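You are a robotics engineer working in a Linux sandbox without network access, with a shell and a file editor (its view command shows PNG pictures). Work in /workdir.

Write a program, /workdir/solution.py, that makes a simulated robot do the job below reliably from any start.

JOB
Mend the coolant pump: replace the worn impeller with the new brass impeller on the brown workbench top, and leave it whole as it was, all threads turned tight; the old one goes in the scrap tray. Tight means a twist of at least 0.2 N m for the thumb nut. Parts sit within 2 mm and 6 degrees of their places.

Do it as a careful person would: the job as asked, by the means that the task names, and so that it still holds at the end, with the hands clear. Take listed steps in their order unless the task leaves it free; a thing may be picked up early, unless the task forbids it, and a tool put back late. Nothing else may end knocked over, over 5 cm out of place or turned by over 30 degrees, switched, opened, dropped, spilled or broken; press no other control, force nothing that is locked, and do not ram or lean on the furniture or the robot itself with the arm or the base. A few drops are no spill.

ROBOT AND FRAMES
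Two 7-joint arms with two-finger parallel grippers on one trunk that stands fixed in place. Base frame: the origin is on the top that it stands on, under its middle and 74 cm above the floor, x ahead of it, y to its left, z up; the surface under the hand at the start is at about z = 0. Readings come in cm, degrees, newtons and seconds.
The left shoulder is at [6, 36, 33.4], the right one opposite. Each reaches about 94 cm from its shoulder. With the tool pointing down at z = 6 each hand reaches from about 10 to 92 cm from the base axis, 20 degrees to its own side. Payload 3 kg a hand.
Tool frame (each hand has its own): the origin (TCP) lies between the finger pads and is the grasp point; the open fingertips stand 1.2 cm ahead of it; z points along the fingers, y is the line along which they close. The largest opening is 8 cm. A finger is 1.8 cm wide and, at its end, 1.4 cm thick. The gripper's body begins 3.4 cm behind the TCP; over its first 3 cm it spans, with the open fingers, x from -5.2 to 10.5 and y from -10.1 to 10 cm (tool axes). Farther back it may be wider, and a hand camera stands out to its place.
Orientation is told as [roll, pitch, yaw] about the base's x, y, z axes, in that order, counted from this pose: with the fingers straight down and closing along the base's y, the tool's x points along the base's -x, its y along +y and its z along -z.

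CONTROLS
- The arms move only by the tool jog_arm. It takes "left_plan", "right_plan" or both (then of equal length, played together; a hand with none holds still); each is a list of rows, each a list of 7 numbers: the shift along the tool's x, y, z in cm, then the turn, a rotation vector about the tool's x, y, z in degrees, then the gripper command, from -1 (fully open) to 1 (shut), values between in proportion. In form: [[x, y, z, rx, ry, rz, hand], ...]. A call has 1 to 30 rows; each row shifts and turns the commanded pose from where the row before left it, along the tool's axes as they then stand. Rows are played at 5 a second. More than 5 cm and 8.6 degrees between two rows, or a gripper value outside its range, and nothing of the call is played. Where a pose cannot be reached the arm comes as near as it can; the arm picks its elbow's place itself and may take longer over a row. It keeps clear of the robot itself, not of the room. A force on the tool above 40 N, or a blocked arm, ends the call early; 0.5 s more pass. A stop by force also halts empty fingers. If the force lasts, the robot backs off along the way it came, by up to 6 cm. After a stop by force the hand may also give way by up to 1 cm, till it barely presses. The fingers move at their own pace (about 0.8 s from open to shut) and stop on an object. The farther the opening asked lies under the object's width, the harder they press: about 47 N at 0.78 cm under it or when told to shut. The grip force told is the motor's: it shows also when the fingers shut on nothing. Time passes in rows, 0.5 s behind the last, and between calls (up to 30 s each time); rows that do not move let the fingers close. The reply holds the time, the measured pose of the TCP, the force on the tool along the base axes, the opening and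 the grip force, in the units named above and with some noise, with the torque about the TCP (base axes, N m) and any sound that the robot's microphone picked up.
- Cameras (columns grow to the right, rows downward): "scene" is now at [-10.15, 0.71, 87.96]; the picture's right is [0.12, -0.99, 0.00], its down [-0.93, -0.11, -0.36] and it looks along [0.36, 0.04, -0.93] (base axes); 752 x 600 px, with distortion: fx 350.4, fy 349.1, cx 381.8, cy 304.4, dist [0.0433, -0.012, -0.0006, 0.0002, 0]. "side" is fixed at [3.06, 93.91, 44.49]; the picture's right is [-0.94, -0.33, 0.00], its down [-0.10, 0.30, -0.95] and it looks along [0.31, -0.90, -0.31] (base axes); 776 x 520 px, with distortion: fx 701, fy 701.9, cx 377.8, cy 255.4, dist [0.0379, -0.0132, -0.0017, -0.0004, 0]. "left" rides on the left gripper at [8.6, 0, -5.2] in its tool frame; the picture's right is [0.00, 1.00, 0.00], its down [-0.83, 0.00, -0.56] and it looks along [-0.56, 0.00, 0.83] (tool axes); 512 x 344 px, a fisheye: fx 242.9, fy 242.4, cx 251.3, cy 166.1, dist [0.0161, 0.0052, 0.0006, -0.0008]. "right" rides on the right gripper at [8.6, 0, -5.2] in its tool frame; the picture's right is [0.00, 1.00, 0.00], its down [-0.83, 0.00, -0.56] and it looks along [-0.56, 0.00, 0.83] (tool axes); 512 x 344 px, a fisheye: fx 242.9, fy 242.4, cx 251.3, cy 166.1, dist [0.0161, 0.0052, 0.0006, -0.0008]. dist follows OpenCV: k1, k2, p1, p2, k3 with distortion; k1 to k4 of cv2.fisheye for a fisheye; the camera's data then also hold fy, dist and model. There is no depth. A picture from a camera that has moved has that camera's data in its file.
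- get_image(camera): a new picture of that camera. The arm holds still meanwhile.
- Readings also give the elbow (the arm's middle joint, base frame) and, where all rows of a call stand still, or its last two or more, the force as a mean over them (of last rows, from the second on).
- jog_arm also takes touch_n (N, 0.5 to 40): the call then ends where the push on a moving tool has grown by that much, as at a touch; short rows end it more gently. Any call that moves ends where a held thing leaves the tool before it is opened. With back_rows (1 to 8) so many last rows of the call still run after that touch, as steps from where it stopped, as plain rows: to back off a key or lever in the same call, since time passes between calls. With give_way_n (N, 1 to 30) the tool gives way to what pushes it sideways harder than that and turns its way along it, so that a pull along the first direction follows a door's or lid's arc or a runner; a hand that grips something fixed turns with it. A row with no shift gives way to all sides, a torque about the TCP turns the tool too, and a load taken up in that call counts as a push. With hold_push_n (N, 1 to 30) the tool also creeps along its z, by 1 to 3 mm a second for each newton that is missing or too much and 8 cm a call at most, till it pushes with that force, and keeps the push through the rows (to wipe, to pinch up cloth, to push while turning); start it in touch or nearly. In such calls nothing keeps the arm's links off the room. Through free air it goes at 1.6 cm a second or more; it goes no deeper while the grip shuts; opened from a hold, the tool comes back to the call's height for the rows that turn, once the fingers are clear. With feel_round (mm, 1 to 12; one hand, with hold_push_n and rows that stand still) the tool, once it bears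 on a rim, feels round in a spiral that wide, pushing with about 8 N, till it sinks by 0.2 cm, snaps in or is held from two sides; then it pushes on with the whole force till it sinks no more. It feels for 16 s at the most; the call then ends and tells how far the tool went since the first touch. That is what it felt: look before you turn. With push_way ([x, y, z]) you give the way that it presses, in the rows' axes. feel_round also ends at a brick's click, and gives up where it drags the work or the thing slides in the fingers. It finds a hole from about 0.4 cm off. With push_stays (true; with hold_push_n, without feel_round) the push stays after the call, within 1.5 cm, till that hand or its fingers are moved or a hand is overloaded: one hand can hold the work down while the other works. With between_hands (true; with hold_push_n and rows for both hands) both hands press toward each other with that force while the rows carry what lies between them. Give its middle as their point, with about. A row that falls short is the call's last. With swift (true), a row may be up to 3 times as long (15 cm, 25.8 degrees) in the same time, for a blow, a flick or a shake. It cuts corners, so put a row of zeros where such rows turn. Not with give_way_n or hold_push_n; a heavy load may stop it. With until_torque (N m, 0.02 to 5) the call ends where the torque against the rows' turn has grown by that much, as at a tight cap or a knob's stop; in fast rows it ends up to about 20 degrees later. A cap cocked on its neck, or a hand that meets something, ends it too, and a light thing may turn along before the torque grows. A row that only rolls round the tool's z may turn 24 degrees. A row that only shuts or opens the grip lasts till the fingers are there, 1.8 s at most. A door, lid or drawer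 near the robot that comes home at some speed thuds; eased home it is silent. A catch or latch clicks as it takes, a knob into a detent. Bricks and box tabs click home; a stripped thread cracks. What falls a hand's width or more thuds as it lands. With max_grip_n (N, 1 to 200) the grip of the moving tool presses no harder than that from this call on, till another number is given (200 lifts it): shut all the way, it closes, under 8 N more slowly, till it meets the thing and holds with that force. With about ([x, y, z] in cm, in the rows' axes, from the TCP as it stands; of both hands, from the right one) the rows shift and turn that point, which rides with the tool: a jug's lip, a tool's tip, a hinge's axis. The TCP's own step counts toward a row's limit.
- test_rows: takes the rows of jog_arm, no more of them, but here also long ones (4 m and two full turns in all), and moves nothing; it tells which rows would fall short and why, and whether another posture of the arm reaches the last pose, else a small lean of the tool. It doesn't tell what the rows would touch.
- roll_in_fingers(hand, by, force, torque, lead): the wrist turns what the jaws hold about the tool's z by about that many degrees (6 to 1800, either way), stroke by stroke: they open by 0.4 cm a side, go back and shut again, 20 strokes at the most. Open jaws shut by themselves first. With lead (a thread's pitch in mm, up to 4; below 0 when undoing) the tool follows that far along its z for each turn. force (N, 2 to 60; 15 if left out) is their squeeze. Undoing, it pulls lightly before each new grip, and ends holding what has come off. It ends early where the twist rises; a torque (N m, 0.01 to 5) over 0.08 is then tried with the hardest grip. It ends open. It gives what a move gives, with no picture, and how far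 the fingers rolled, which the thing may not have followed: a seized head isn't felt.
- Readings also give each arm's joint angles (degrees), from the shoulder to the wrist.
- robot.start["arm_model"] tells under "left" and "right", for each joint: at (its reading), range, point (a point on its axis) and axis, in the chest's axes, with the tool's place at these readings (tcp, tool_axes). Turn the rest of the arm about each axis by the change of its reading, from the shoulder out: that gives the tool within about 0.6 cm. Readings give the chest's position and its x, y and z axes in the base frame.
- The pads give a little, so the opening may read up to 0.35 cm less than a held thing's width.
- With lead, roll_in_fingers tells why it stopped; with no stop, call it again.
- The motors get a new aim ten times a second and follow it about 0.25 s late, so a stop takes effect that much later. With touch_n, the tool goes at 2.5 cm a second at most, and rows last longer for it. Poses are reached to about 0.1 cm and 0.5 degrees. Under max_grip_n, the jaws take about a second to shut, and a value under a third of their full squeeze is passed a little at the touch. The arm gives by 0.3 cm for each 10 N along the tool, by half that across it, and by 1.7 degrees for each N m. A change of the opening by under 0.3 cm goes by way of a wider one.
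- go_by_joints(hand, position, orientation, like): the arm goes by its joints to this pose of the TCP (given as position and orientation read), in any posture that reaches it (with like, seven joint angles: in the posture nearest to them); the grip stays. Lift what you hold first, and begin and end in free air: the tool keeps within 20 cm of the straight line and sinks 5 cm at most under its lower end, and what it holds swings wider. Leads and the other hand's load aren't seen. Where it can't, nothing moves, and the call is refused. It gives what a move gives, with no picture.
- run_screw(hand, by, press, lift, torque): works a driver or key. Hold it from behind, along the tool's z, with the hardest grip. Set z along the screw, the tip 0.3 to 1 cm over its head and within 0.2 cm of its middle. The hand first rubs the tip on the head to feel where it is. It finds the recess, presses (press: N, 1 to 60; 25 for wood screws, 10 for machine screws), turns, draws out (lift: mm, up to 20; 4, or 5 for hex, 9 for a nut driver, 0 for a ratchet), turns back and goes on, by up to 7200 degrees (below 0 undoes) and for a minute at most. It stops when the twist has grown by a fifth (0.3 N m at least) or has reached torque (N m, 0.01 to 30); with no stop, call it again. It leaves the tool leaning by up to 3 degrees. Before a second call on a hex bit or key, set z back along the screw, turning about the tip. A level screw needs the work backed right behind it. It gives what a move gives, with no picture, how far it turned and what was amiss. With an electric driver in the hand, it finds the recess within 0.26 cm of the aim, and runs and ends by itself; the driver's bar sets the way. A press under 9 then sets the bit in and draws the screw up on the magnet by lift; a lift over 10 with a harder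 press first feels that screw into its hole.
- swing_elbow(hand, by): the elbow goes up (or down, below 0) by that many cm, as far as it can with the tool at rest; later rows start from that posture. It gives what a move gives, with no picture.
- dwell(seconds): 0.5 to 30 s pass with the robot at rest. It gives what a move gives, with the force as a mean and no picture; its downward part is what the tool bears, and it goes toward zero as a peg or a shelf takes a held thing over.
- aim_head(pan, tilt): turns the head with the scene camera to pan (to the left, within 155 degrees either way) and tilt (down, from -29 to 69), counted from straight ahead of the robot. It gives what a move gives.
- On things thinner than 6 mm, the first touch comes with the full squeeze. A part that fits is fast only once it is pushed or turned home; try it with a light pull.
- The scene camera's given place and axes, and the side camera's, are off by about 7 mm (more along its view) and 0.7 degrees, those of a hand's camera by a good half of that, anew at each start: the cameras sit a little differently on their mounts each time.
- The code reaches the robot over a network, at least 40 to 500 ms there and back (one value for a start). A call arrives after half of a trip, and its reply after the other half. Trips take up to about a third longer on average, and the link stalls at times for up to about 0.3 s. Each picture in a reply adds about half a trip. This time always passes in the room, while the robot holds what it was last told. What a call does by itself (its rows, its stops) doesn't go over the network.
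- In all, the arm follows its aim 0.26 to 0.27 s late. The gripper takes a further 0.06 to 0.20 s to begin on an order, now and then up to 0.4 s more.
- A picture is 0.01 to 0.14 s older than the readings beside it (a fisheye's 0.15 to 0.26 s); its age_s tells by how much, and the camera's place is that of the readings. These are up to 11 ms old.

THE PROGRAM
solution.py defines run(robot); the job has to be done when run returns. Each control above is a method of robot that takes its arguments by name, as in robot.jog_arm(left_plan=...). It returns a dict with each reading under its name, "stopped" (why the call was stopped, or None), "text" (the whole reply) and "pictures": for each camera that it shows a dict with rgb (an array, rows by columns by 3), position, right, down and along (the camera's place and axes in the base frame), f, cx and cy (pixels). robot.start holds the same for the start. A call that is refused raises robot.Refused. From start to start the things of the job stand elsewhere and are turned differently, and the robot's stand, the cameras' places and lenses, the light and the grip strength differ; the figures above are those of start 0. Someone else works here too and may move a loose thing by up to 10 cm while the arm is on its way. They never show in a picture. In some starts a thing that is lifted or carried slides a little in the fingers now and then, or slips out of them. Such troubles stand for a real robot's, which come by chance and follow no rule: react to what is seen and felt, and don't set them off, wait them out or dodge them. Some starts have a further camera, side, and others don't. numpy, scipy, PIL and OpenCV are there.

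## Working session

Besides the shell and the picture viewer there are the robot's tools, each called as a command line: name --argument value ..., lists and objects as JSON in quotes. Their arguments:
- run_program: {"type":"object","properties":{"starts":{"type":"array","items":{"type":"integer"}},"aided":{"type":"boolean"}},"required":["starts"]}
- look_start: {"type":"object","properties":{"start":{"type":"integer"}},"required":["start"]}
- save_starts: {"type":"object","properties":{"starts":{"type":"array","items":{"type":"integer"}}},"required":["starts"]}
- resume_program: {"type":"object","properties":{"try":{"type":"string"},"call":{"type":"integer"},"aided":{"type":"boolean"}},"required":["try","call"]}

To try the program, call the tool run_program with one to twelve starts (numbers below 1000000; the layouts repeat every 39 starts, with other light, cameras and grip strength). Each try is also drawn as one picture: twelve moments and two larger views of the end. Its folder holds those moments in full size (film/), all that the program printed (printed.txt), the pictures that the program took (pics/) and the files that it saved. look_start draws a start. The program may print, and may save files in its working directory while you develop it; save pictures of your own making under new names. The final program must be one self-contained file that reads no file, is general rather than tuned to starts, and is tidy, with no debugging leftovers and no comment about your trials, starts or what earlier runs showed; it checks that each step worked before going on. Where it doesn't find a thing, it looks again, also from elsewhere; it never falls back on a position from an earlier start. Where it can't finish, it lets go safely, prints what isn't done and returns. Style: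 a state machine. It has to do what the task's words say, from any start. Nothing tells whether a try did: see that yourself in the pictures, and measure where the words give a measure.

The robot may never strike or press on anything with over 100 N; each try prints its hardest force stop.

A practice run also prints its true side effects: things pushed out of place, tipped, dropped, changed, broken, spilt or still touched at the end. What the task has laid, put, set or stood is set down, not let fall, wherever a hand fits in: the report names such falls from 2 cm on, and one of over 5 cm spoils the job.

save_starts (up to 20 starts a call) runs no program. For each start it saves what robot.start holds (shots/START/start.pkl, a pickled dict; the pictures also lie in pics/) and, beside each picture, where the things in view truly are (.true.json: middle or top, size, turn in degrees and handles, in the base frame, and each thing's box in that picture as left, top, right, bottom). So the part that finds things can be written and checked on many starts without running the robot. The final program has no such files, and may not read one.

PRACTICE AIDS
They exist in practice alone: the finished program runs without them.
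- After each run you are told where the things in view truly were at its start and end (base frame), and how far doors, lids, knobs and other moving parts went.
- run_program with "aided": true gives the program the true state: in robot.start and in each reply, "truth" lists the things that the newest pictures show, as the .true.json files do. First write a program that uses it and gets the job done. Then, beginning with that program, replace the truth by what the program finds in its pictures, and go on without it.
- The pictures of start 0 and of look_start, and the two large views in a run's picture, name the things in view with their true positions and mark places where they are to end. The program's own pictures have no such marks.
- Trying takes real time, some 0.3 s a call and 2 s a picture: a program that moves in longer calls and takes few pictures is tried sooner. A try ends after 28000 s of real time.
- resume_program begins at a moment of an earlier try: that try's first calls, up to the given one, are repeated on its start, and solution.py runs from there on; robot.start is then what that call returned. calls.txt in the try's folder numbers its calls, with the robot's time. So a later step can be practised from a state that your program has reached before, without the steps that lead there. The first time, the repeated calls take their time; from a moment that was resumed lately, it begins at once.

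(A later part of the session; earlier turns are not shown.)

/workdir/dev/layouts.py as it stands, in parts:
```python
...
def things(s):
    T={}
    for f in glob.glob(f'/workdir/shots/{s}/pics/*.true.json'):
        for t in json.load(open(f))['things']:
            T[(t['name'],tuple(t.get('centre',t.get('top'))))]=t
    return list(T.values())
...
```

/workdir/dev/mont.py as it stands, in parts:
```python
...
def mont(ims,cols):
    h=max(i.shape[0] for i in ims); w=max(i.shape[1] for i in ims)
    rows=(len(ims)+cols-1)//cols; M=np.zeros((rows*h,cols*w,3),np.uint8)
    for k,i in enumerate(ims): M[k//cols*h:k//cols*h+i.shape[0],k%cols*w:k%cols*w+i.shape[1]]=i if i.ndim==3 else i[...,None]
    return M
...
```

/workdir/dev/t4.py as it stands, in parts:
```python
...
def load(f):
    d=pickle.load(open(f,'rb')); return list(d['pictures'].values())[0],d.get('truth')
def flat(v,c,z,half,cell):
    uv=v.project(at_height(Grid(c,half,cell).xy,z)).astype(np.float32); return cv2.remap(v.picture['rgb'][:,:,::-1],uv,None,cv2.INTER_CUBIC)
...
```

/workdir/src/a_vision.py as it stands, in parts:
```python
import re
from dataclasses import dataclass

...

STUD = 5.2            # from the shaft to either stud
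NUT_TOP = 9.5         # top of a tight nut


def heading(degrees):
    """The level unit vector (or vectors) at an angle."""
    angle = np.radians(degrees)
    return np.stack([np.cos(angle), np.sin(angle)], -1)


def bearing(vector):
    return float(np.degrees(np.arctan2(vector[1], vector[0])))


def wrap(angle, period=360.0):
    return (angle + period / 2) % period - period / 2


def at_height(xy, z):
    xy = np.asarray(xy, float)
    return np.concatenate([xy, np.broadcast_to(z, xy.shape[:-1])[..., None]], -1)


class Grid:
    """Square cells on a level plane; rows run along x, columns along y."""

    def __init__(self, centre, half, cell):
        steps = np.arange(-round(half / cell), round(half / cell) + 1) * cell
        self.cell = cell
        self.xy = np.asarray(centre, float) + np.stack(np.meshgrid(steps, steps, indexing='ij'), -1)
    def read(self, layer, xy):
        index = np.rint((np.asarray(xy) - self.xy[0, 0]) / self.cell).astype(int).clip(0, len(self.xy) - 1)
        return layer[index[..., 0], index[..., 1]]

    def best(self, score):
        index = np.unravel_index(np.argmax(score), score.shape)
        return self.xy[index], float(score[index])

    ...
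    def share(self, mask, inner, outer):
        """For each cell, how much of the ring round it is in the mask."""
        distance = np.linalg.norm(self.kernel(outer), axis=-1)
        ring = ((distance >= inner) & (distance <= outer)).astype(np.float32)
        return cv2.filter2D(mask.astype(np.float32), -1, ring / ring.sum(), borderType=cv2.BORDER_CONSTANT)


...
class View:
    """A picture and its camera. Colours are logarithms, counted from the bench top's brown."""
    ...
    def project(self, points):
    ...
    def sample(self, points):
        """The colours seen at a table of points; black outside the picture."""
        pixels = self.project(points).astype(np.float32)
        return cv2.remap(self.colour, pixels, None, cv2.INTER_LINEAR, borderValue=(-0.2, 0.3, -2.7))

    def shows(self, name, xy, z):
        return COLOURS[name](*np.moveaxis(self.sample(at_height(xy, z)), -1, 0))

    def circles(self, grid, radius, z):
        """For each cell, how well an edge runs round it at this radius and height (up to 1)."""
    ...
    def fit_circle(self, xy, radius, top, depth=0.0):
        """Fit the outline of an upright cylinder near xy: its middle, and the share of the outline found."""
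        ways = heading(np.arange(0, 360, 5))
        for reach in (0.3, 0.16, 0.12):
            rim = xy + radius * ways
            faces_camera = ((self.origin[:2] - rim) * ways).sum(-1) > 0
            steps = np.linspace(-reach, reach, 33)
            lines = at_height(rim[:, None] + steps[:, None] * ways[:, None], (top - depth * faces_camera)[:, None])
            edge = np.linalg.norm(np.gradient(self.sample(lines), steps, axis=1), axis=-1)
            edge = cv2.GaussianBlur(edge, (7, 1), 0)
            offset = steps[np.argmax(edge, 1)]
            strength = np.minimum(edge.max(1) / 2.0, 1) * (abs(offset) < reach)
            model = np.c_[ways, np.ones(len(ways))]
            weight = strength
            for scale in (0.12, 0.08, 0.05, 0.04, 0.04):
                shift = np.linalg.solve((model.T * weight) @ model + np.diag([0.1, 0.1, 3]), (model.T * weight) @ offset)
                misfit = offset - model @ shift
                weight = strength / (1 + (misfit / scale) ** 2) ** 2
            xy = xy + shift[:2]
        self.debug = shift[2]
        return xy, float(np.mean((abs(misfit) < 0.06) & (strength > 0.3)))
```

View /workdir/start0/pics/000_scene.png

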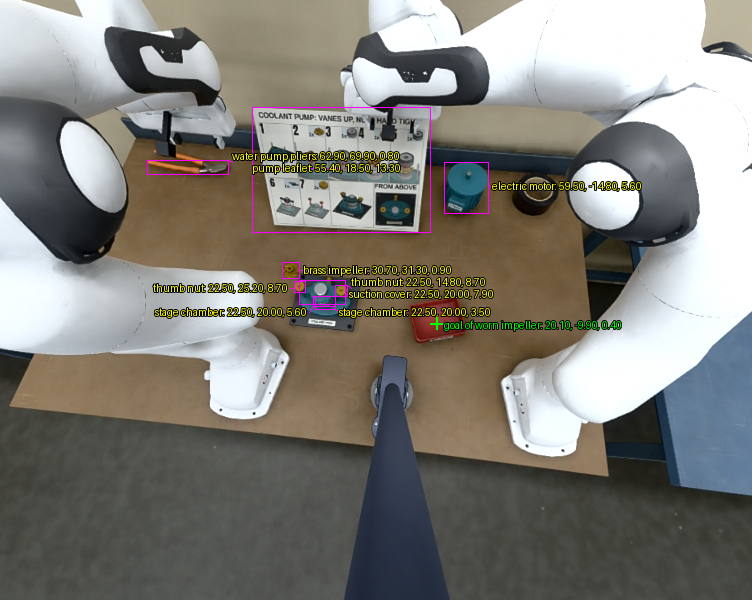

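View /workdir/my/a.png

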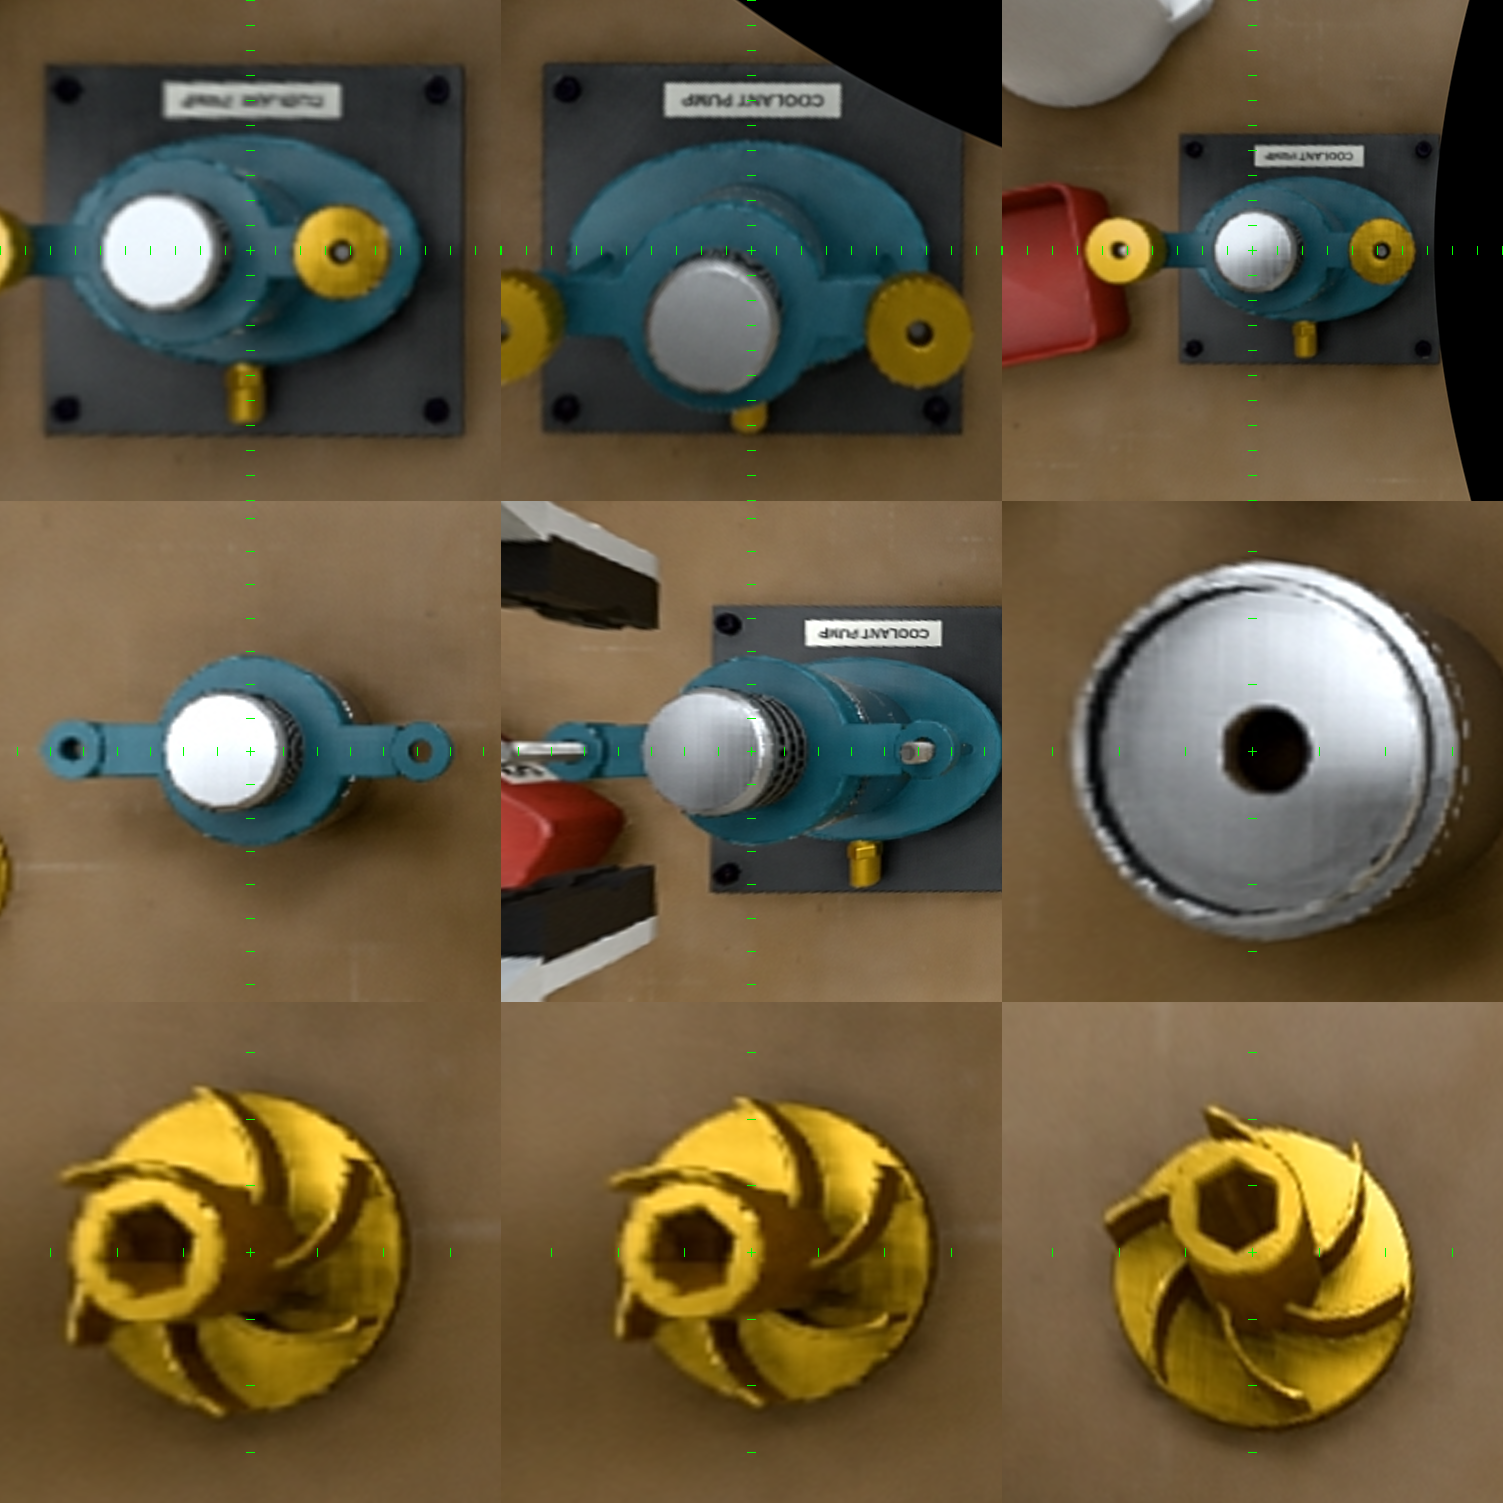

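```bash
cd /workdir; python dev/layouts.py; cat solution.py; python - <<'E'
import json
d=json.load(open('shots/5/pics/000_scene.true.json')) if False else None
import glob
f=sorted(glob.glob('shots/5/pics/*scene*.true.json'))[0]
for t in json.load(open(f))['things']: print(t)
E
```

```text
 0 P[22.5 20. ] y-90 ch2 leaf nut 22.9 ctr 23.1 imp [30.7 31.3] L25 R72 P14 post44 leaf14
 1 P[ 30.1 -19.4] y-45 ch2 leaf nut 15.4 ctr 16.7 tray [ 53.9 -39.7] L90 R48 leaf23 imp [ 12.8 -15.1] L52 R22 P18 post20 leaf22
 2 P[ 22.5 -10. ] y-90 ch2 leaf nut 25.5 ctr 25.9 tray [ 33.4 -30.1] L72 R28 leaf14 imp [15.5  7.5] L30 R45 P19 post17 leaf34
 3 P[ 30.  -19.5] y-45 ch2 leaf nut 22.9 ctr 23.3 tray [ 47.9 -41.4] L88 R42 leaf28 imp [14.3 -8.3] L45 R29 P19 post17 leaf25
 4 P[ 30.  -19.5] y-45 ch2 leaf nut 17.3 ctr 18.2 tray [ 52.3 -41.8] L91 R47 leaf26 imp [21.7 -8. ] L47 R32 P14 post23 leaf14
 5 P[ 27.5 -15. ] y-90 ch2 leaf nut 21.5 ctr 22.0 tray [ 31.7 -35.8] L76 R26 leaf16 imp [26.5 -0.6] L42 R41 P14 post27 leaf25
 6 P[ 27.5 -15. ] y-90 ch2 leaf nut 14.2 ctr 15.5 tray [ 35.  -39.5] L81 R29 leaf15 imp [24.5  1.9] L39 R42 P17 post25 leaf22
 7 P[ 22.5 -10. ] y-90 ch2 leaf nut 24.6 ctr 25.7 tray [ 26.9 -37.5] L76 R21 leaf28 imp [  9.7 -12.1] L48 R24 P13 post16 leaf39
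 8 P[ 30.1 -19.4] y-45 ch2 leaf nut 15.7 ctr 16.6 tray [ 43.7 -40.2] L85 R38 leaf26 imp [ 16.1 -14.2] L51 R24 P15 post21 leaf20
 9 P[ 30.  -19.5] y-45 ch2 leaf nut 13.3 ctr 14.2 tray [ 41.1 -35.6] L80 R35 leaf21 imp [ 9.4 -8.1] L44 R28 P24 post12 leaf17
10 P[ 30.1 -19.4] y-45 ch2 leaf nut 17.2 ctr 18.7 tray [ 43.1 -37.7] L83 R37 leaf29 imp [10.6 -5.3] L42 R31 P24 post12 leaf16
11 P[ 27.5 -15. ] y-90 ch2 leaf nut 16.3 ctr 17.3 tray [ 26.8 -38.7] L78 R21 leaf15 imp [36.1  3.4] L44 R50 P20 post36 leaf12
12 P[ 27.5 -20. ] y-90 ch2 leaf nut 21.8 ctr 22.8 tray [ 45.8 -47.4] L92 R41 leaf16 imp [15.6 -0.6] L38 R37 P23 post16 leaf30
13 P[ 22.5 -20. ] y-90 ch2 leaf nut 20.3 ctr 21.6 tray [ 24.6 -38.9] L77 R19 leaf17 imp [9.9 0.1] L36 R36 P24 post10 leaf39
14 P[ 27.5 -15. ] y-90 ch2 leaf nut 13.9 ctr 15.0 tray [ 29.8 -38.6] L78 R24 leaf21 imp [27.2  5.2] L37 R46 P20 post28 leaf20
15 P[ 30.  -19.5] y-45 ch2 leaf nut 11.6 ctr 13.0 tray [ 57.4 -35.1] L88 R51 leaf16 imp [19.3 -8.9] L47 R30 P15 post21 leaf9
16 P[ 30.  -19.5] y-45 ch2 leaf nut 19.2 ctr 21.0 tray [ 52.2 -39.7] L89 R46 leaf30 imp [ 15.6 -13.2] L50 R25 P16 post20 leaf21
17 P[ 27.5 -15. ] y-90 ch2 leaf nut 24.9 ctr 24.9 tray [ 36.8 -37.3] L80 R31 leaf17 imp [13.3 -1.9] L39 R35 P19 post13 leaf39
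18 P[ 27.5 -20. ] y-90 ch2 leaf nut 23.7 ctr 24.1 tray [ 33.4 -45.3] L86 R29 leaf19 imp [33.1 -5.5] L50 R41 P16 post34 leaf20
19 P[ 27.5 -20. ] y-90 ch2 leaf nut 22.2 ctr 22.5 tray [ 36.6 -39.6] L82 R31 leaf17 imp [ 12.6 -12.4] L49 R25 P17 post18 leaf37
20 P[ 27.5 -15. ] y-90 ch2 leaf nut 24.0 ctr 24.3 tray [ 36.4 -34.8] L77 R30 leaf17 imp [24.1  2.1] L38 R42 P17 post24 leaf27
21 P[ 27.5 -25. ] y-90 ch2 leaf nut 20.5 ctr 21.9 tray [ 28.3 -49.3] L88 R26 leaf27 imp [37.9 -0.8] L49 R48 P26 post38 leaf12
22 P[ 27.5 -15. ] y-90 ch2 leaf nut 21.5 ctr 21.6 tray [ 35.5 -34.4] L76 R30 leaf14 imp [26.5  9.5] L34 R50 P25 post28 leaf23
23 P[ 27.5 -20. ] y-90 ch2 leaf nut 21.8 ctr 21.8 tray [ 28.1 -43.7] L83 R23 leaf22 imp [29.   2.2] L41 R45 P22 post29 leaf20
24 P[ 30.  -19.5] y-45 ch2 leaf nut 20.7 ctr 22.2 tray [ 48.3 -40.7] L88 R43 leaf32 imp [ 11.  -20.3] L57 R16 P19 post23 leaf32
25 P[ 27.5 -15. ] y-90 ch2 leaf nut 22.1 ctr 22.7 tray [ 27.1 -34.2] L73 R21 leaf25 imp [25.5 -0.8] L42 R40 P14 post26 leaf23
26 P[ 27.5 -15. ] y-90 ch2 leaf nut 23.5 ctr 24.6 tray [ 31.2 -41.3] L81 R26 leaf19 imp [14.8  4.4] L33 R41 P23 post15 leaf41
27 P[ 30.  -19.5] y-45 ch2 leaf nut 13.9 ctr 14.8 tray [ 54.5 -39.8] L90 R49 leaf21 imp [16.2 -6.1] L43 R32 P19 post17 leaf11
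28 P[ 27.5 -15. ] y-90 ch2 leaf nut 20.1 ctr 21.4 imp [16.7 -4.7] L42 R33 P15 post17 leaf35
29 P[ 22.5 -25. ] y-90 ch2 leaf nut 22.8 ctr 22.9 tray [ 33.2 -56.2] L96 R34 leaf19 imp [16.  -8.8] L46 R29 P17 post18 leaf30
30 P[ 30.  -19.5] y-45 ch2 leaf nut 18.3 ctr 19.7 tray [ 59.5 -30.1] L85 R54 leaf16 imp [18.   1.4] L37 R39 P24 post18 leaf8
31 P[ 27.5 -15. ] y-90 ch2 leaf nut 20.1 ctr 20.3 tray [ 32.5 -45.1] L85 R28 leaf20 imp [36.4  3.6] L44 R50 P21 post37 leaf10
32 P[ 27.5 -20. ] y-90 ch2 leaf nut 17.3 ctr 18.5 tray [ 34.4 -45.4] L86 R30 leaf12 imp [26.1  2.4] L39 R43 P22 post26 leaf25
33 P[ 30.  -19.5] y-45 ch2 leaf nut 17.1 ctr 17.2 tray [ 42.2 -36.6] L81 R36 leaf21 imp [16.6 -9.2] L46 R29 P17 post19 leaf19
34 P[ 30.1 -19.4] y-45 ch2 leaf nut 24.0 ctr 24.3 tray [ 45.  -41.6] L87 R39 leaf29 imp [21.6 -5.2] L44 R35 P17 post22 leaf21
35 P[ 30.1 -19.4] y-45 ch2 leaf nut 18.2 ctr 19.1 tray [ 45.6 -38.6] L84 R40 leaf18 imp [15.6 -0.5] L38 R37 P24 post16 leaf20
36 P[ 22.5 -20. ] y-90 ch2 leaf nut 25.8 ctr 26.4 tray [ 34.1 -40.7] L82 R28 leaf18 imp [32.2 -7.2] L51 R39 P16 post33 leaf15
37 P[ 27.5 -25. ] y-90 ch2 leaf nut 18.0 ctr 18.1 tray [ 30.7 -48.5] L88 R28 leaf16 imp [ 19.1 -10.3] L48 R29 P17 post22 leaf26
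38 P[ 30.  -19.5] y-45 ch2 leaf nut 12.3 ctr 13.6 tray [ 56.4 -35.2] L87 R50 leaf16 imp [ 18.4 -10.9] L49 R28 P14 post21 leaf12
import sys; sys.path.insert(0,'/workdir/dev')
from lib import *
def run(robot):
    T=robot.start['truth']; g=lambda n:[t for t in T if t['name']==n]
    c=g('suction cover')[0]; P=np.r_[c['centre'][:2],0]; py=c['yaw']; u=np.array([np.cos(np.radians(py)),np.sin(np.radians(py)),0])
    I=np.r_[[t for t in g('brass impeller') if t['centre'][2]<2][0]['centre'][:2],0]
    a=Arm(robot,'left'); b=Arm(robot,'right')
    for h in (a,b):
        h.yaw=0;h.pitch=0; go(h,np.r_[h.cp[:2],42],0)
    az=np.arctan2(P[1]+36,P[0]-6)-np.pi
    go(b,[6+50*np.cos(az),-36+50*np.sin(az),50],np.degrees(az)); joints(b)
    r=robot.aim_head(pan=-20,tilt=65); a.look('s1','scene')
    go(a,P+[0,0,42],py); joints(a)
    for k,(dy,z,off) in enumerate(((0,24,0),(60,18,3),(0,18,3),(-60,18,3))):
        y=py+dy; x=ori(0,0,y)[:,0]; go(a,P+[0,0,z]-off*x,y); a.look(f'p{k}')
    go(a,P+[0,0,16],py)
    for nm,q in (('near',P-5.2*u+[0,0,9.6]),('far',P+5.2*u+[0,0,9.6]),('c8',P+[0,0,8.3]),('c4',P+[0,0,3.9])):
        for s in (1,-1):
            rows=polar(a,q,py,step=6); t=robot.test_rows(left_plan=rows+[[0,0,0,0,0,-s*8,0]]*25); print('RANGE',nm,s,len(rows),short(t))
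    az=np.degrees(np.arctan2(I[1]-36,I[0]-6))
    if np.hypot(*I[:2])<14:
      go(a,I+[8,0,24],az)
      for pitch in (0,-15,-25,25):
        for tw in range(-180,106,20):
            R=ori(0,pitch,az+tw); H=I+[0,0,2.2]-10*R[:,2]
            rows=polar(a,H,az+tw,pitch,step=6)+[[0,0,5,0,0,0,0],[0,0,5,0,0,0,0]]
            print('TEST',pitch,round(az+tw),len(rows),short(robot.test_rows(left_plan=rows)))
    N=P-5.2*u
    go(a,N+[0,0,16],py); a.grip=gapcmd(3.6); go(a,N+[0,0,11],py); go(a,N+[0,0,9.65],py)
    J=lambda rows,**k:setattr(a,'r',robot.jog_arm(left_plan=rows,**k))
    def nut(): a.look('n'); print('    nut',[t['yaw'] for t in a.truth if t['name']=='thumb nut' and np.linalg.norm(t['centre'][:2]-N[:2])<1],'orig',py)
    J([[0,0,0,0,0,0,1]],max_grip_n=60); a.show('shut')
    J([[0,0,0,0,0,-2,1]]*10,until_torque=0.15); a.show('undo'); nut()
    J([[0,0,0,0,0,-10,1]]*5); a.show('undo'); nut()
    for tq in (0.1,0.15,0.2,0.25,0.3,0.4):
        J([[0,0,0,0,0,0,gapcmd(3.6)]]); J([[0,0,0,0,0,0,1]])
        J([[0,0,0,0,0,2,1]]*30,until_torque=tq); a.show(f'tight {tq}'); nut()
    J([[0,0,0,0,0,0,gapcmd(3.6)]]); a.sync(); a.yaw=py+(a.g('orientation')[2]-py+270)%360-270; go(a,N+[0,0,9.65],py)
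    J([[0,0,0,0,0,0,1]]); J([[0,0,0,0,0,-10,1]]*7); nut(); J([[0,0,0,0,0,0,gapcmd(3.6)]]); J([[0,0,0,0,0,10,gapcmd(3.6)]]*7)
    a.call('roll_in_fingers',hand='left',by=200,force=20,torque=0.3,lead=1.0); nut()
    a.call('roll_in_fingers',hand='left',by=100,force=40,torque=0.5,lead=1.0); nut()
    J([[0,0,-4,0,0,0,gapcmd(3.6)]]*3)
{'name': 'brass impeller', 'centre': [26.5, -0.6, 0.9], 'size': [4.7, 4.7, 1.7], 'yaw': -44.0, 'tilt': 0, 'foot_top_z': [0.0, 1.7], 'box': [285, 401, 302, 419]}
{'name': 'stage chamber', 'centre': [27.5, -15.0, 3.5], 'size': [5.8, 5.8, 2.5], 'yaw': -90.0, 'tilt': 0, 'foot_top_z': [2.2, 4.7], 'box': [326, 372, 347, 385]}
{'name': 'stage chamber', 'centre': [27.5, -15.0, 5.6], 'size': [5.8, 5.8, 2.5], 'yaw': -90.0, 'tilt': 0, 'foot_top_z': [4.4, 6.9], 'box': [326, 368, 346, 382]}
{'name': 'suction cover', 'centre': [27.5, -15.0, 7.9], 'size': [12.2, 5.8, 2.6], 'yaw': -90.0, 'tilt': 0, 'foot_top_z': [6.6, 9.2], 'box': [316, 357, 354, 382]}
{'name': 'thumb nut', 'centre': [27.5, -9.8, 8.7], 'size': [2.7, 2.7, 1.6], 'yaw': -90.0, 'tilt': 0, 'foot_top_z': [7.9, 9.5], 'box': [311, 371, 322, 381]}
{'name': 'thumb nut', 'centre': [27.5, -20.2, 8.7], 'size': [2.7, 2.7, 1.6], 'yaw': -90.0, 'tilt': 0, 'foot_top_z': [7.9, 9.5], 'box': [345, 350, 356, 360]}
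{'name': 'scrap', 'top': [31.7, -35.8, 0.4], 'size': [12.4, 9.4], 'yaw': -122.0}
{'name': 'pump leaflet', 'centre': [59.1, -17.3, 13.3], 'size': [42.0, 19.3, 26.5], 'yaw': -96.0, 'tilt': 0, 'foot_top_z': [0.0, 26.5], 'box': [192, 209, 364, 351]}
{'name': 'electric motor', 'centre': [64.5, -49.8, 5.6], 'size': [11.0, 12.1, 11.2], 'yaw': -110.0, 'tilt': 0, 'foot_top_z': [0.0, 11.2], 'box': [350, 222, 382, 260]}
{'name': 'scrap tray', 'centre': [31.7, -35.8, 1.5], 'size': [13.0, 10.0, 3.0], 'yaw': -122.0, 'tilt': 0, 'foot_top_z': [0.0, 3.0], 'box': [367, 313, 409, 346]}
```

```bash
cd /workdir; python - <<'E'
import sys,glob; sys.path[:0]=['dev','src']
from t4 import load
import numpy as np
for f in sorted(glob.glob('runs/*/*.pkl')):
    pic,T=load(f)
    if pic['model']!='fisheye' or not T: continue
    L=[(t['name'][:7],t['centre'][2]) for t in T if 'centre' in t and t['centre'][2]<2.0 and t['name'] in('thumb nut','suction cover','stage chamber','brass impeller','worn impeller') and np.hypot(*(np.array(t['centre'][:2])-pic['position'][:2]))<16]
    W=[(t['name'],t['centre'][2]) for t in T if 'impeller' in t['name'] and t['centre'][2]>2]
    if L or W: print(f[5:],round(pic['position'][2]),L,W)
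E
```

```text
003_start5/imp0.pkl 10 [('brass i', 0.9)] []
003_start5/imp1.pkl 10 [('brass i', 0.9)] []
003_start5/imp2.pkl 10 [('brass i', 0.9)] []
003_start5/imp3.pkl 10 [('brass i', 0.9)] []
003_start5/leaf0.pkl 38 [('brass i', 0.9)] []
003_start5/leaf1.pkl 23 [('brass i', 0.9)] []
003_start5/p135.pkl 20 [('brass i', 0.9)] []
003_start5/p45.pkl 20 [('brass i', 0.9)] []
003_start5/p90.pkl 20 [('brass i', 0.9)] []
004_start5/n0.pkl 15 [('brass i', 0.9)] []
004_start5/n1.pkl 15 [('brass i', 0.9)] []
006_start5/h1.pkl 7 [('thumb n', 0.8)] []
006_start5/h2.pkl 19 [('thumb n', 0.8)] []
006_start5/h3.pkl 20 [('brass i', 0.9), ('thumb n', 0.8)] []
007_start5/c0.pkl 19 [('brass i', 0.9), ('thumb n', 0.8)] []
007_start5/c1.pkl 17 [('brass i', 0.9), ('thumb n', 0.8)] []
007_start5/c2.pkl 13 [('brass i', 0.9), ('thumb n', 0.8)] []
007_start5/c3.pkl 19 [('brass i', 0.9), ('thumb n', 0.8)] [('brass impeller', 5.3)]
007_start5/c4.pkl 12 [] [('brass impeller', 5.3)]
007_start5/c5.pkl 19 [('stage c', 1.3)] [('brass impeller', 5.3)]
007_start5/c6.pkl 23 [('brass i', 0.9), ('thumb n', 0.8)] [('brass impeller', 5.3)]
007_start5/c7.pkl 18 [('brass i', 0.9), ('thumb n', 0.8)] [('brass impeller', 5.3)]
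007_start5/c8.pkl 25 [('brass i', 0.9), ('thumb n', 0.8)] [('brass impeller', 5.3)]
007_start5/c9.pkl 12 [] [('brass impeller', 5.3)]
007_start5/d0.pkl 22 [('brass i', 0.9), ('thumb n', 0.8)] [('brass impeller', 5.3)]
007_start5/d1.pkl 22 [('brass i', 0.9)] [('brass impeller', 5.3)]
008_start5/e0.pkl 14 [('brass i', 0.9), ('thumb n', 0.8)] [('brass impeller', 5.3)]
008_start5/e1.pkl 12 [('brass i', 0.9), ('thumb n', 0.8)] [('brass impeller', 5.2)]
008_start5/e2.pkl 12 [('brass i', 0.9), ('thumb n', 0.8)] [('brass impeller', 5.3)]
008_start5/e3.pkl 18 [('brass i', 0.9), ('thumb n', 0.8)] [('brass impeller', 11.6)]
008_start5/e4.pkl 7 [('brass i', 0.9), ('thumb n', 0.8)] []
008_start5/e5.pkl 14 [('brass i', 0.9), ('thumb n', 0.8)] []
008_start5/e6.pkl 10 [('brass i', 0.9), ('thumb n', 0.8)] []
008_start5/e7.pkl 19 [('brass i', 0.9), ('thumb n', 0.8)] [('worn impeller', 3.1)]
008_start5/e8.pkl 8 [('stage c', 1.3), ('brass i', 0.9), ('thumb n', 0.8)] [('worn impeller', 3.1)]
008_start5/e9.pkl 11 [('stage c', 1.3), ('brass i', 0.9), ('thumb n', 0.8)] [('worn impeller', 3.1)]
008_start5/f0.pkl 13 [('brass i', 0.9), ('thumb n', 0.8)] [('worn impeller', 3.1)]
008_start5/f1.pkl 15 [('brass i', 0.9)] [('worn impeller', 3.1)]
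009_start5/g0.pkl 13 [('brass i', 0.9), ('thumb n', 0.8)] [('worn impeller', 3.1)]
009_start5/g1.pkl 10 [('brass i', 0.9), ('thumb n', 0.8)] [('worn impeller', 3.0)]
009_start5/g2.pkl 10 [('brass i', 0.9), ('thumb n', 0.8)] [('worn impeller', 3.1)]
009_start5/g3.pkl 17 [('brass i', 0.9), ('thumb n', 0.8)] [('worn impeller', 10.7)]
009_start5/g4.pkl 17 [] [('worn impeller', 10.6)]
009_start5/g5.pkl 8 [('worn im', 1.3)] []
009_start5/g6.pkl 17 [('worn im', 1.3)] []
009_start5/g7.pkl 14 [('brass i', 0.9), ('thumb n', 0.8)] []
009_start5/g8.pkl 10 [('brass i', 0.9), ('stage c', 1.3), ('brass i', 0.9), ('stage c', 1.3), ('thumb n', 0.8), ('thumb n', 0.8)] []
009_start5/g9.pkl 7 [('brass i', 0.9), ('stage c', 1.3), ('brass i', 0.9), ('stage c', 1.3), ('thumb n', 0.8), ('thumb n', 0.8)] []
009_start5/ga.pkl 17 [('brass i', 0.9), ('stage c', 1.3), ('thumb n', 0.8), ('thumb n', 0.8)] [('brass impeller', 10.7)]
009_start5/gb.pkl 14 [('thumb n', 0.8)] [('brass impeller', 7.6)]
010_start5/i120_0_0.pkl 13 [('thumb n', 0.8)] [('brass impeller', 6.7)]
010_start5/i135_0_0.pkl 13 [('thumb n', 0.8)] [('brass impeller', 6.7)]
010_start5/i140_0_0.pkl 13 [('thumb n', 0.8)] [('brass impeller', 6.6)]
010_start5/i143_0_0.pkl 13 [('thumb n', 0.8)] [('brass impeller', 6.6)]
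010_start5/i146_0_0.pkl 13 [('thumb n', 0.8)] [('brass impeller', 6.3)]
010_start5/i150_-25_0.pkl 13 [('thumb n', 0.8)] [('brass impeller', 6.6)]
010_start5/i150_0_-35.pkl 13 [('thumb n', 0.8)] [('brass impeller', 6.9)]
010_start5/i150_0_0.pkl 12 [('thumb n', 0.8)] [('brass impeller', 5.3)]
010_start5/i150_0_20.pkl 13 [('thumb n', 0.8)] [('brass impeller', 6.7)]
010_start5/i150_10_0.pkl 13 [('thumb n', 0.8)] [('brass impeller', 6.7)]
011_start5/i.pkl 11 [('thumb n', 0.8)] [('brass impeller', 4.6)]
012_start5/j0.pkl 11 [('thumb n', 0.8)] [('brass impeller', 4.2)]
012_start5/j1.pkl 11 [('thumb n', 0.8)] [('brass impeller', 3.1)]
012_start5/j2.pkl 14 [('thumb n', 0.8)] [('brass impeller', 3.1)]
012_start5/j3.pkl 7 [('stage c', 1.3), ('brass i', 0.9), ('thumb n', 0.8)] [('brass impeller', 3.1)]
012_start5/j4.pkl 11 [('thumb n', 0.8)] [('brass impeller', 3.1)]
012_start5/j5.pkl 9 [('thumb n', 0.8)] [('brass impeller', 3.1)]
013_start5/j5.pkl 14 [('brass i', 0.9), ('thumb n', 0.8)] []
013_start5/k0.pkl 14 [('brass i', 0.9), ('thumb n', 0.8)] []
013_start5/k1.pkl 19 [('brass i', 0.9), ('thumb n', 0.8)] []
013_start5/k2.pkl 9 [('thumb n', 0.8), ('thumb n', 0.8)] []
013_start5/k3.pkl 7 [('thumb n', 0.8), ('thumb n', 0.8)] []
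013_start5/k4.pkl 17 [('brass i', 0.9), ('thumb n', 0.8)] []
013_start5/k5.pkl 16 [('brass i', 0.9), ('thumb n', 0.8)] []
014_start5/m0.pkl 15 [('brass i', 0.9), ('thumb n', 0.8)] []
015_start14/i0.pkl 14 [('brass i', 0.9)] []
015_start14/p0.pkl 29 [('brass i', 0.9)] []
015_start14/p2.pkl 23 [('brass i', 0.9)] []
015_start38/i0.pkl 14 [('brass i', 0.9)] []
015_start38/n.pkl 15 [('brass i', 0.9)] []
015_start38/p0.pkl 29 [('brass i', 0.9)] []
015_start38/p1.pkl 23 [('brass i', 0.9)] []
015_start38/p2.pkl 23 [('brass i', 0.9)] []
015_start38/p3.pkl 23 [('brass i', 0.9)] []
015_start9/p0.pkl 29 [('brass i', 0.9)] []
016_start10/p0.pkl 29 [('brass i', 0.9)] []
016_start29/p0.pkl 29 [('brass i', 0.9)] []
016_start29/p1.pkl 23 [('brass i', 0.9)] []
016_start29/p2.pkl 23 [('brass i', 0.9)] []
016_start7/n.pkl 15 [('brass i', 0.9)] []
016_start7/p1.pkl 23 [('brass i', 0.9)] []
016_start7/p2.pkl 23 [('brass i', 0.9)] []
```

```bash
cd /workdir; python - <<'E'
s=open('src/a_vision.py').read()
s=s.replace("        self.debug = shift[2]\n","")
s=s.replace('''STUD = 5.2            # from the shaft to either stud
NUT_TOP = 9.5         # top of a tight nut
''','''STUD = 5.2            # from the shaft to either stud
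STUD_TOP = 9.1
SHAFT_TOP = 6.1
TRAY_FLOOR = 0.4
CARRY = 13.5          # height of the TCP at which a held part passes over the pump
HIGH = 42.0           # height of the TCP at which the hand passes over everything
TIGHT = 0.27          # N m that a nut has to stand without turning on


@dataclass(frozen=True)
class Kind:
    """What a kind of part looks like and how it is held. Heights count from its foot."""
    name: str
    radius: float
    rings: tuple      # (radius, height) of the round edges seen from above, the best one first
    face: tuple       # colour, inner radius, outer radius and height of its coloured face
    grip: float       # height of the TCP while it is held
    width: float      # between the pads
    opening: float
    period: float     # turn after which it is gripped alike
    top: tuple        # opening with which the fingertips feel its top, and that top's height


NUT = Kind('thumb nut', 1.35, ((1.3, 1.55),), ('brass', 0.5, 1.3, 1.5), 1.75, 2.62, 4.2, 30, (0.8, 1.6))
COVER = Kind('cover', 2.9, ((1.67, 2.6), (2.85, 1.3)), ('teal', 2.0, 2.8, 1.3), 1.7, 5.65, 7.6, 180, (0.8, 2.6))
CHAMBER = Kind('chamber', 2.9, ((0.62, 2.5), (2.87, 2.5)), ('steel', 0.9, 2.4, 2.5), 1.75, 5.73, 7.6, 30, (3.0, 2.5))
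IMPELLER = Kind('impeller', 2.35, ((0.95, 1.7), (2.35, 0.15)), ('brass', 0.0, 2.2, 0.5), 2.15, 1.86, 3.4, 60, (2.8, 0.8))
WORN = replace(IMPELLER, name='worn impeller', face=('dark', 0.0, 2.2, 0.5))
''').replace("import dataclass","import dataclass, replace")
s+='''

def locate(view, kind, near, reach, foot=0.0, taken=()):
    """The middle of an upright part within reach of near, but not at a taken place; None if there is none."""
    grid = Grid(near, reach + kind.radius + 0.5, 0.08)
    colour, inner, outer, height = kind.face
    score = np.min([view.circles(grid, radius, foot + z) for radius, z in kind.rings], 0)
    score = score * np.minimum(grid.share(view.shows(colour, grid.xy, foot + height), inner, outer) / 0.4, 1)
    score[np.linalg.norm(grid.xy - near, axis=-1) > reach] = 0
    for place in taken:
        score[np.linalg.norm(grid.xy - place, axis=-1) < 2.0] = 0
    xy, match = grid.best(score)
    radius, z = kind.rings[0]
    xy, outline = view.fit_circle(xy, radius, foot + z)
    return xy, match, outline


def hexagon_yaw(view, xy, foot):
    """The turn of an impeller, from its six-sided bore."""
    angles = np.arange(0, 360, 3)
    rings = xy + np.linspace(0.42, 0.72, 7)[:, None, None] * heading(angles)
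    light = np.exp(view.sample(at_height(rings, foot + IMPELLER.rings[0][1]))[..., 2]).mean(0)
    return float(np.degrees(np.angle(light @ np.exp(6j * np.radians(angles)))) / 6)


def cover_yaw(view, xy, foot):
    """The direction of the line through the cover's two lugs."""
    angles = np.arange(0, 180, 1.0)
    spokes = xy + np.r_[np.linspace(-6, -4.4, 9), np.linspace(4.4, 6, 9)][:, None, None] * heading(angles)
    teal = view.shows('teal', spokes, foot + 1.3).mean(0)
    yaw = np.degrees(np.angle(teal ** 2 @ np.exp(2j * np.radians(angles)))) / 2
    lugs = [view.fit_circle(xy + side * STUD * heading(yaw), 0.9, foot + 1.3) for side in (-1, 1)]
    return yaw, bearing(lugs[1][0] - lugs[0][0]), (lugs[0][0] + lugs[1][0]) / 2, lugs[0][1], lugs[1][1]
'''
open('src/a_vision.py','w').write(s)
E
cat > dev/t6.py <<'E'
import sys; sys.path[:0]=['dev','src']; from t4 import *
import time
K={'thumb nut':NUT,'suction cover':COVER,'stage chamber':CHAMBER,'brass impeller':IMPELLER,'worn impeller':WORN}
ims=[]
for f in sorted(glob.glob('runs/00[3789]*/*.pkl')+glob.glob('runs/01[23]*/*.pkl')+glob.glob('runs/015*/i0.pkl')):
    pic,T=load(f)
    if pic['model']!='fisheye' or not T: continue
    v=View(pic,np.load(f'my/mount_{f.split("start")[1].split("/")[0]}.npy'))
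    for t in T:
        if t['name'] not in K: continue
        k=K[t['name']]; c=np.array(t['centre'][:2]); foot=t['foot_top_z'][0]
        uv=v.project(np.r_[c,foot+1])
        if not(130<uv[0]<380 and 150<uv[1]<310) or (k is NUT and foot>1) or (k is CHAMBER and foot>1) or v.origin[2]-foot<11: continue
        xy,m,o=locate(v,k,c+[1,1],3,foot)
        ex=''
        if k in(IMPELLER,WORN): ex='hex %.1f'%wrap(hexagon_yaw(v,xy,foot)-t['yaw'],60)
        if k is COVER: y=cover_yaw(v,xy,foot); ex=f"yaw {wrap(y[0]-t['yaw'],180):.1f} {wrap(y[1]-t['yaw'],180):.1f} {y[2]-c} {y[3]:.2f} {y[4]:.2f}"
        print(f[5:],k.name,foot,'cam %.0f'%v.origin[2],(xy-c).round(2),'%.2f %.2f'%(m,o),ex)
E
python dev/t6.py
```

```text
003_start5/p0.pkl cover 6.6 cam 21 [0.02 0.04] 0.50 0.85 yaw 86.1 87.6 [0.057 0.048] 0.33 0.00
003_start5/p135.pkl cover 6.6 cam 21 [0.11 0.11] 0.58 0.71 yaw -36.1 -36.5 [0.366 0.126] 0.10 0.47
003_start5/p180.pkl cover 6.6 cam 21 [0.12 0.03] 0.48 0.75 yaw -88.3 -87.4 [0.206 0.004] 0.00 0.46
003_start5/p45.pkl cover 6.6 cam 21 [0.03 0.11] 0.54 0.79 yaw 39.0 39.9 [-0.128  0.219] 0.22 0.04
003_start5/p90.pkl cover 6.6 cam 21 [0.01 0.09] 0.62 0.81 yaw 0.3 0.8 [-0.025  0.199] 0.44 0.54
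007_start5/c0.pkl cover 6.6 cam 20 [0.01 0.07] 0.62 0.72 yaw -0.0 0.1 [-0.028 -0.001] 0.57 0.60
007_start5/c1.pkl cover 6.6 cam 18 [-0.01  0.06] 0.55 0.79 yaw 0.5 0.5 [ 0.    -0.004] 0.68 0.62
007_start5/c3.pkl impeller 4.4 cam 20 [0.  0.1] 0.08 0.67 hex -18.8
007_start5/c4.pkl impeller 0.0 cam 13 [ 1.83 -0.28] 0.09 0.25 hex -19.8
007_start5/c5.pkl impeller 0.0 cam 20 [ 0.02 -0.15] 0.52 0.54 hex -8.4
007_start5/c5.pkl impeller 4.4 cam 20 [ 0.08 -0.81] 0.36 0.44 hex -14.7
007_start5/c7.pkl impeller 4.4 cam 18 [-0.05 -0.08] 0.56 0.89 hex 3.1
007_start5/c9.pkl impeller 0.0 cam 13 [-4.94 -4.98] 0.00 0.29 hex -6.5
007_start5/c9.pkl chamber 0.0 cam 13 [-0.27 -0.64] 0.14 0.50 
007_start5/c9.pkl thumb nut 0.0 cam 13 [-0.57  2.2 ] 0.08 0.29 
007_start5/c9.pkl thumb nut 0.0 cam 13 [ 0.05 -0.16] 0.78 0.57 
007_start5/h5.pkl impeller 0.0 cam 16 [0.1 0.4] 0.59 0.47 hex 1.6
007_start5/h5.pkl thumb nut 0.0 cam 16 [0.58 0.66] 0.35 0.38 
008_start5/e9.pkl chamber 0.0 cam 12 [-0.01  0.23] 0.87 0.69 
008_start5/e9.pkl thumb nut 0.0 cam 12 [-0.01 -0.25] 0.46 0.46 
008_start5/e9.pkl thumb nut 0.0 cam 12 [-0.05 -0.13] 0.89 0.81 
008_start5/f0.pkl worn impeller 2.2 cam 14 [-0.   -0.44] 0.41 0.51 hex 20.8
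009_start5/g0.pkl worn impeller 2.2 cam 14 [ 0.33 -0.29] 0.37 0.43 hex 2.2
009_start5/g7.pkl worn impeller 0.4 cam 15 [ 2.13 -1.16] 0.20 0.21 hex -29.4
009_start5/ga.pkl worn impeller 0.4 cam 18 [3.4  2.98] 0.06 0.18 hex -28.5
009_start5/gb.pkl worn impeller 0.4 cam 15 [-0.05 -0.6 ] 0.59 0.40 hex 6.0
012_start5/j2.pkl impeller 2.2 cam 15 [-0.42  0.07] 0.37 0.60 hex -2.6
012_start5/j2.pkl worn impeller 0.4 cam 15 [-0.06 -0.42] 0.56 0.36 hex -14.6
```

```bash
cd /workdir; cat > dev/t7.py <<'E'
import sys; sys.path[:0]=['dev','src']; from t4 import *
from layouts import things
G=Grid((30,0),70,0.5)
def pump(v):
    teal=G.share(v.shows('teal',G.xy,4),0,4); plate=G.share(v.shows('black',G.xy,0.6)|v.shows('teal',G.xy,.6),4,7); bench=G.share(v.shows('bench',G.xy,0),12,14)
    brass=G.share(v.shows('brass',G.xy,9),4,6.5)
    return G.best(np.minimum(teal/0.5,1)*plate*np.minimum(bench/0.6,1)*np.minimum(brass/0.03,1))
def tray(v):
    return G.best(G.share(v.shows('red',G.xy,1.5),0,6)*np.minimum(G.share(v.shows('bench',G.xy,0),9,11)/0.4,1))
def imp(v):
    return G.best(G.share(v.shows('brass',G.xy,.7),0,2.3)*np.minimum(G.share(v.shows('bench',G.xy,0),3.5,5)/0.6,1))
ims=[]
for s in range(39):
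    st=pickle.load(open(f'shots/{s}/start.pkl','rb')); v=View(st['pictures']['scene']); T=things(s)
    o=f'{s:2d}'
    for fn,nm in((pump,'suction cover'),(tray,'scrap tray'),(imp,'brass impeller')):
        xy,sc=fn(v); L=[t for t in T if t['name']==nm]
        o+=f" | {nm[:6]} {sc:.2f} "+(str((xy-L[0]['centre'][:2]).round(1)) if L else str(xy))
    print(o)
for f in sorted(glob.glob('runs/01[56]*/s1.pkl')):
    pic,T=load(f); v=View(pic); print(f,pump(v),tray(v),imp(v))
    g=Grid((30,-5),45,0.25); im=flat(v,(30,-5),0,45,0.25); m=v.shows('bench',g.xy,0); im[~m]=im[~m]//2+np.uint8([100,0,100]); ims.append(im[::-1,::-1])
cv2.imwrite('my/a.png',mont(ims,4))
E
python dev/t7.py
```

```text
 0 | suctio 0.82 [ 2. -1.] | scrap  0.95 [21.  -9.5] | brass  1.00 [-0.2 -0.3]
 1 | suctio 0.86 [1.9 0.9] | scrap  0.93 [1.1 1.2] | brass  1.00 [-0.3  0.1]
 2 | suctio 0.82 [1.5 1.5] | scrap  0.89 [-0.4  0.1] | brass  1.00 [-0.5 -0.5]
 3 | suctio 0.80 [1.  1.5] | scrap  0.92 [-0.4  1.9] | brass  1.00 [-0.3  1.3]
 4 | suctio 0.85 [1.5 0.5] | scrap  0.95 [0.2 0.3] | brass  1.00 [-0.7  0. ]
 5 | suctio 0.82 [2. 1.] | scrap  0.87 [ 0.8 -0.2] | brass  1.00 [ 0.  -0.4]
 6 | suctio 0.79 [1. 1.] | scrap  0.91 [-0.5  0. ] | brass  0.99 [-0.5 -0.4]
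 7 | suctio 0.80 [0.5 1.5] | scrap  0.78 [-0.4  1. ] | brass  1.00 [-0.7 -0.4]
 8 | suctio 0.84 [1.9 0.4] | scrap  0.91 [ 0.3 -0.3] | brass  1.00 [-0.1 -0.3]
 9 | suctio 0.83 [ 1.5 -1.5] | scrap  0.80 [ 0.4 -0.9] | brass  0.65 [ 77.6 -55.9]
10 | suctio 0.82 [2.4 0.4] | scrap  0.88 [0.9 0.2] | brass  0.97 [0.4 0.8]
11 | suctio 0.80 [2.5 0. ] | scrap  0.75 [ 1.7 -0.3] | brass  1.00 [ 0.4 -0.9]
12 | suctio 0.79 [1.5 0.5] | scrap  0.90 [ 0.7 -0.6] | brass  1.00 [-0.6 -0.4]
13 | suctio 0.80 [4. 0.] | scrap  0.33 [4.4 0.4] | brass  0.61 [ 2.6 -0.6]
14 | suctio 0.78 [ 2.  -0.5] | scrap  0.85 [ 0.7 -1.9] | brass  0.99 [ 0.3 -1.7]
15 | suctio 0.86 [1.  0.5] | scrap  0.92 [-1.4 -0.4] | brass  1.00 [-1.3  0.4]
16 | suctio 0.85 [1.5 0.5] | scrap  0.95 [0.3 0.7] | brass  1.00 [-0.6  0.2]
17 | suctio 0.82 [1.5 1.5] | scrap  0.95 [ 0.2 -0.2] | brass  1.00 [-0.3 -0.1]
18 | suctio 0.80 [2.5 1.5] | scrap  0.79 [ 3.1 -0.7] | brass  1.00 [0.4 0.5]
19 | suctio 0.79 [2. 2.] | scrap  0.95 [1.4 0.6] | brass  1.00 [0.4 0.9]
20 | suctio 0.80 [1.5 2. ] | scrap  0.89 [0.1 0.8] | brass  1.00 [-0.1  0.4]
21 | suctio 0.77 [1.5 1.5] | scrap  0.48 [ 1.7 -0.7] | brass  1.00 [-0.9  0.8]
22 | suctio 0.80 [4.  1.5] | scrap  0.89 [3.  0.4] | brass  1.00 [2.5 1. ]
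23 | suctio 0.81 [3.5 1. ] | scrap  0.34 [4.9 1.7] | brass  1.00 [1.5 0.3]
24 | suctio 0.85 [2. 1.] | scrap  0.93 [0.2 0.7] | brass  1.00 [0.  0.3]
25 | suctio 0.77 [2.  1.5] | scrap  0.93 [0.9 0.2] | brass  1.00 [ 0.5 -0.2]
26 | suctio 0.80 [1.5 2.5] | scrap  0.80 [0.8 1.3] | brass  1.00 [-0.3  1.1]
27 | suctio 0.85 [1.5 0.5] | scrap  0.95 [1.  0.8] | brass  0.99 [-0.7 -0.4]
28 | suctio 0.81 [1. 2.] | scrap  0.76 [ 25. -32.] | brass  1.00 [-1.2  0.2]
29 | suctio 0.77 [2.  0.5] | scrap  0.90 [1.3 0.2] | brass  1.00 [ 0.5 -0.2]
30 | suctio 0.85 [2.5 0.5] | scrap  0.83 [1.  0.6] | brass  1.00 [0.5 0.6]
31 | suctio 0.79 [1. 1.] | scrap  0.82 [ 0.5 -0.9] | brass  1.00 [-1.4 -0.6]
32 | suctio 0.74 [1. 2.] | scrap  0.80 [0.1 0.9] | brass  1.00 [-1.1  0.1]
33 | suctio 0.86 [3.  1.5] | scrap  0.95 [0.8 1.1] | brass  1.00 [0.4 1.2]
34 | suctio 0.84 [-0.1  1.4] | scrap  0.89 [-1.5  1.6] | brass  1.00 [-1.6  0.7]
35 | suctio 0.85 [1.9 1.4] | scrap  0.90 [0.9 1.1] | brass  0.99 [-0.1  1. ]
36 | suctio 0.78 [1.5 1.5] | scrap  0.88 [-0.1 -0.3] | brass  1.00 [-0.7 -0.3]
37 | suctio 0.75 [ 2.5 -0.5] | scrap  0.80 [ 2.3 -1.5] | brass  1.00 [ 0.4 -1.2]
38 | suctio 0.83 [-1.   0.5] | scrap  0.93 [-1.9  0.7] | brass  1.00 [-2.4 -0.1]
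runs/015_start13/s1.pkl (array([ 26., -19.]), 0.8238095641136169) (array([ 27., -37.]), 0.5192743539810181) (array([12.5,  0.5]), 0.6956520676612854)
runs/015_start14/s1.pkl (array([ 29.5, -15.5]), 0.7809523940086365) (array([ 31.5, -40. ]), 0.7482993006706238) (array([27.5,  3.5]), 0.985507071018219)
runs/015_start38/s1.pkl (array([ 29.5, -19.5]), 0.8214285969734192) (array([ 54. , -34.5]), 0.9047619104385376) (array([ 16., -11.]), 0.9999998211860657)
runs/015_start9/s1.pkl (array([ 31.5, -21. ]), 0.8047619462013245) (array([ 41.5, -36.5]), 0.8276644349098206) (array([ 95.5, -36. ]), 0.6597571969032288)
runs/016_start10/s1.pkl (array([ 32.5, -19. ]), 0.8214285969734192) (array([ 43.5, -37.5]), 0.8526077270507812) (array([11., -4.]), 0.985507071018219)
runs/016_start13/s1.pkl (array([ 26.5, -19. ]), 0.8047619462013245) (array([ 27.5, -39.5]), 0.9591836929321289) (array([12.5,  0.5]), 0.6376810669898987)
runs/016_start29/s1.pkl (array([ 25., -24.]), 0.8047619462013245) (array([ 35. , -54.5]), 0.6099773049354553) (array([16.5, -9. ]), 0.9999998211860657)
runs/016_start7/s1.pkl (array([23. , -8.5]), 0.8285714387893677) (array([ 26.5, -36.5]), 0.9024943709373474) (array([  9., -12.]), 0.9999998211860657)
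```

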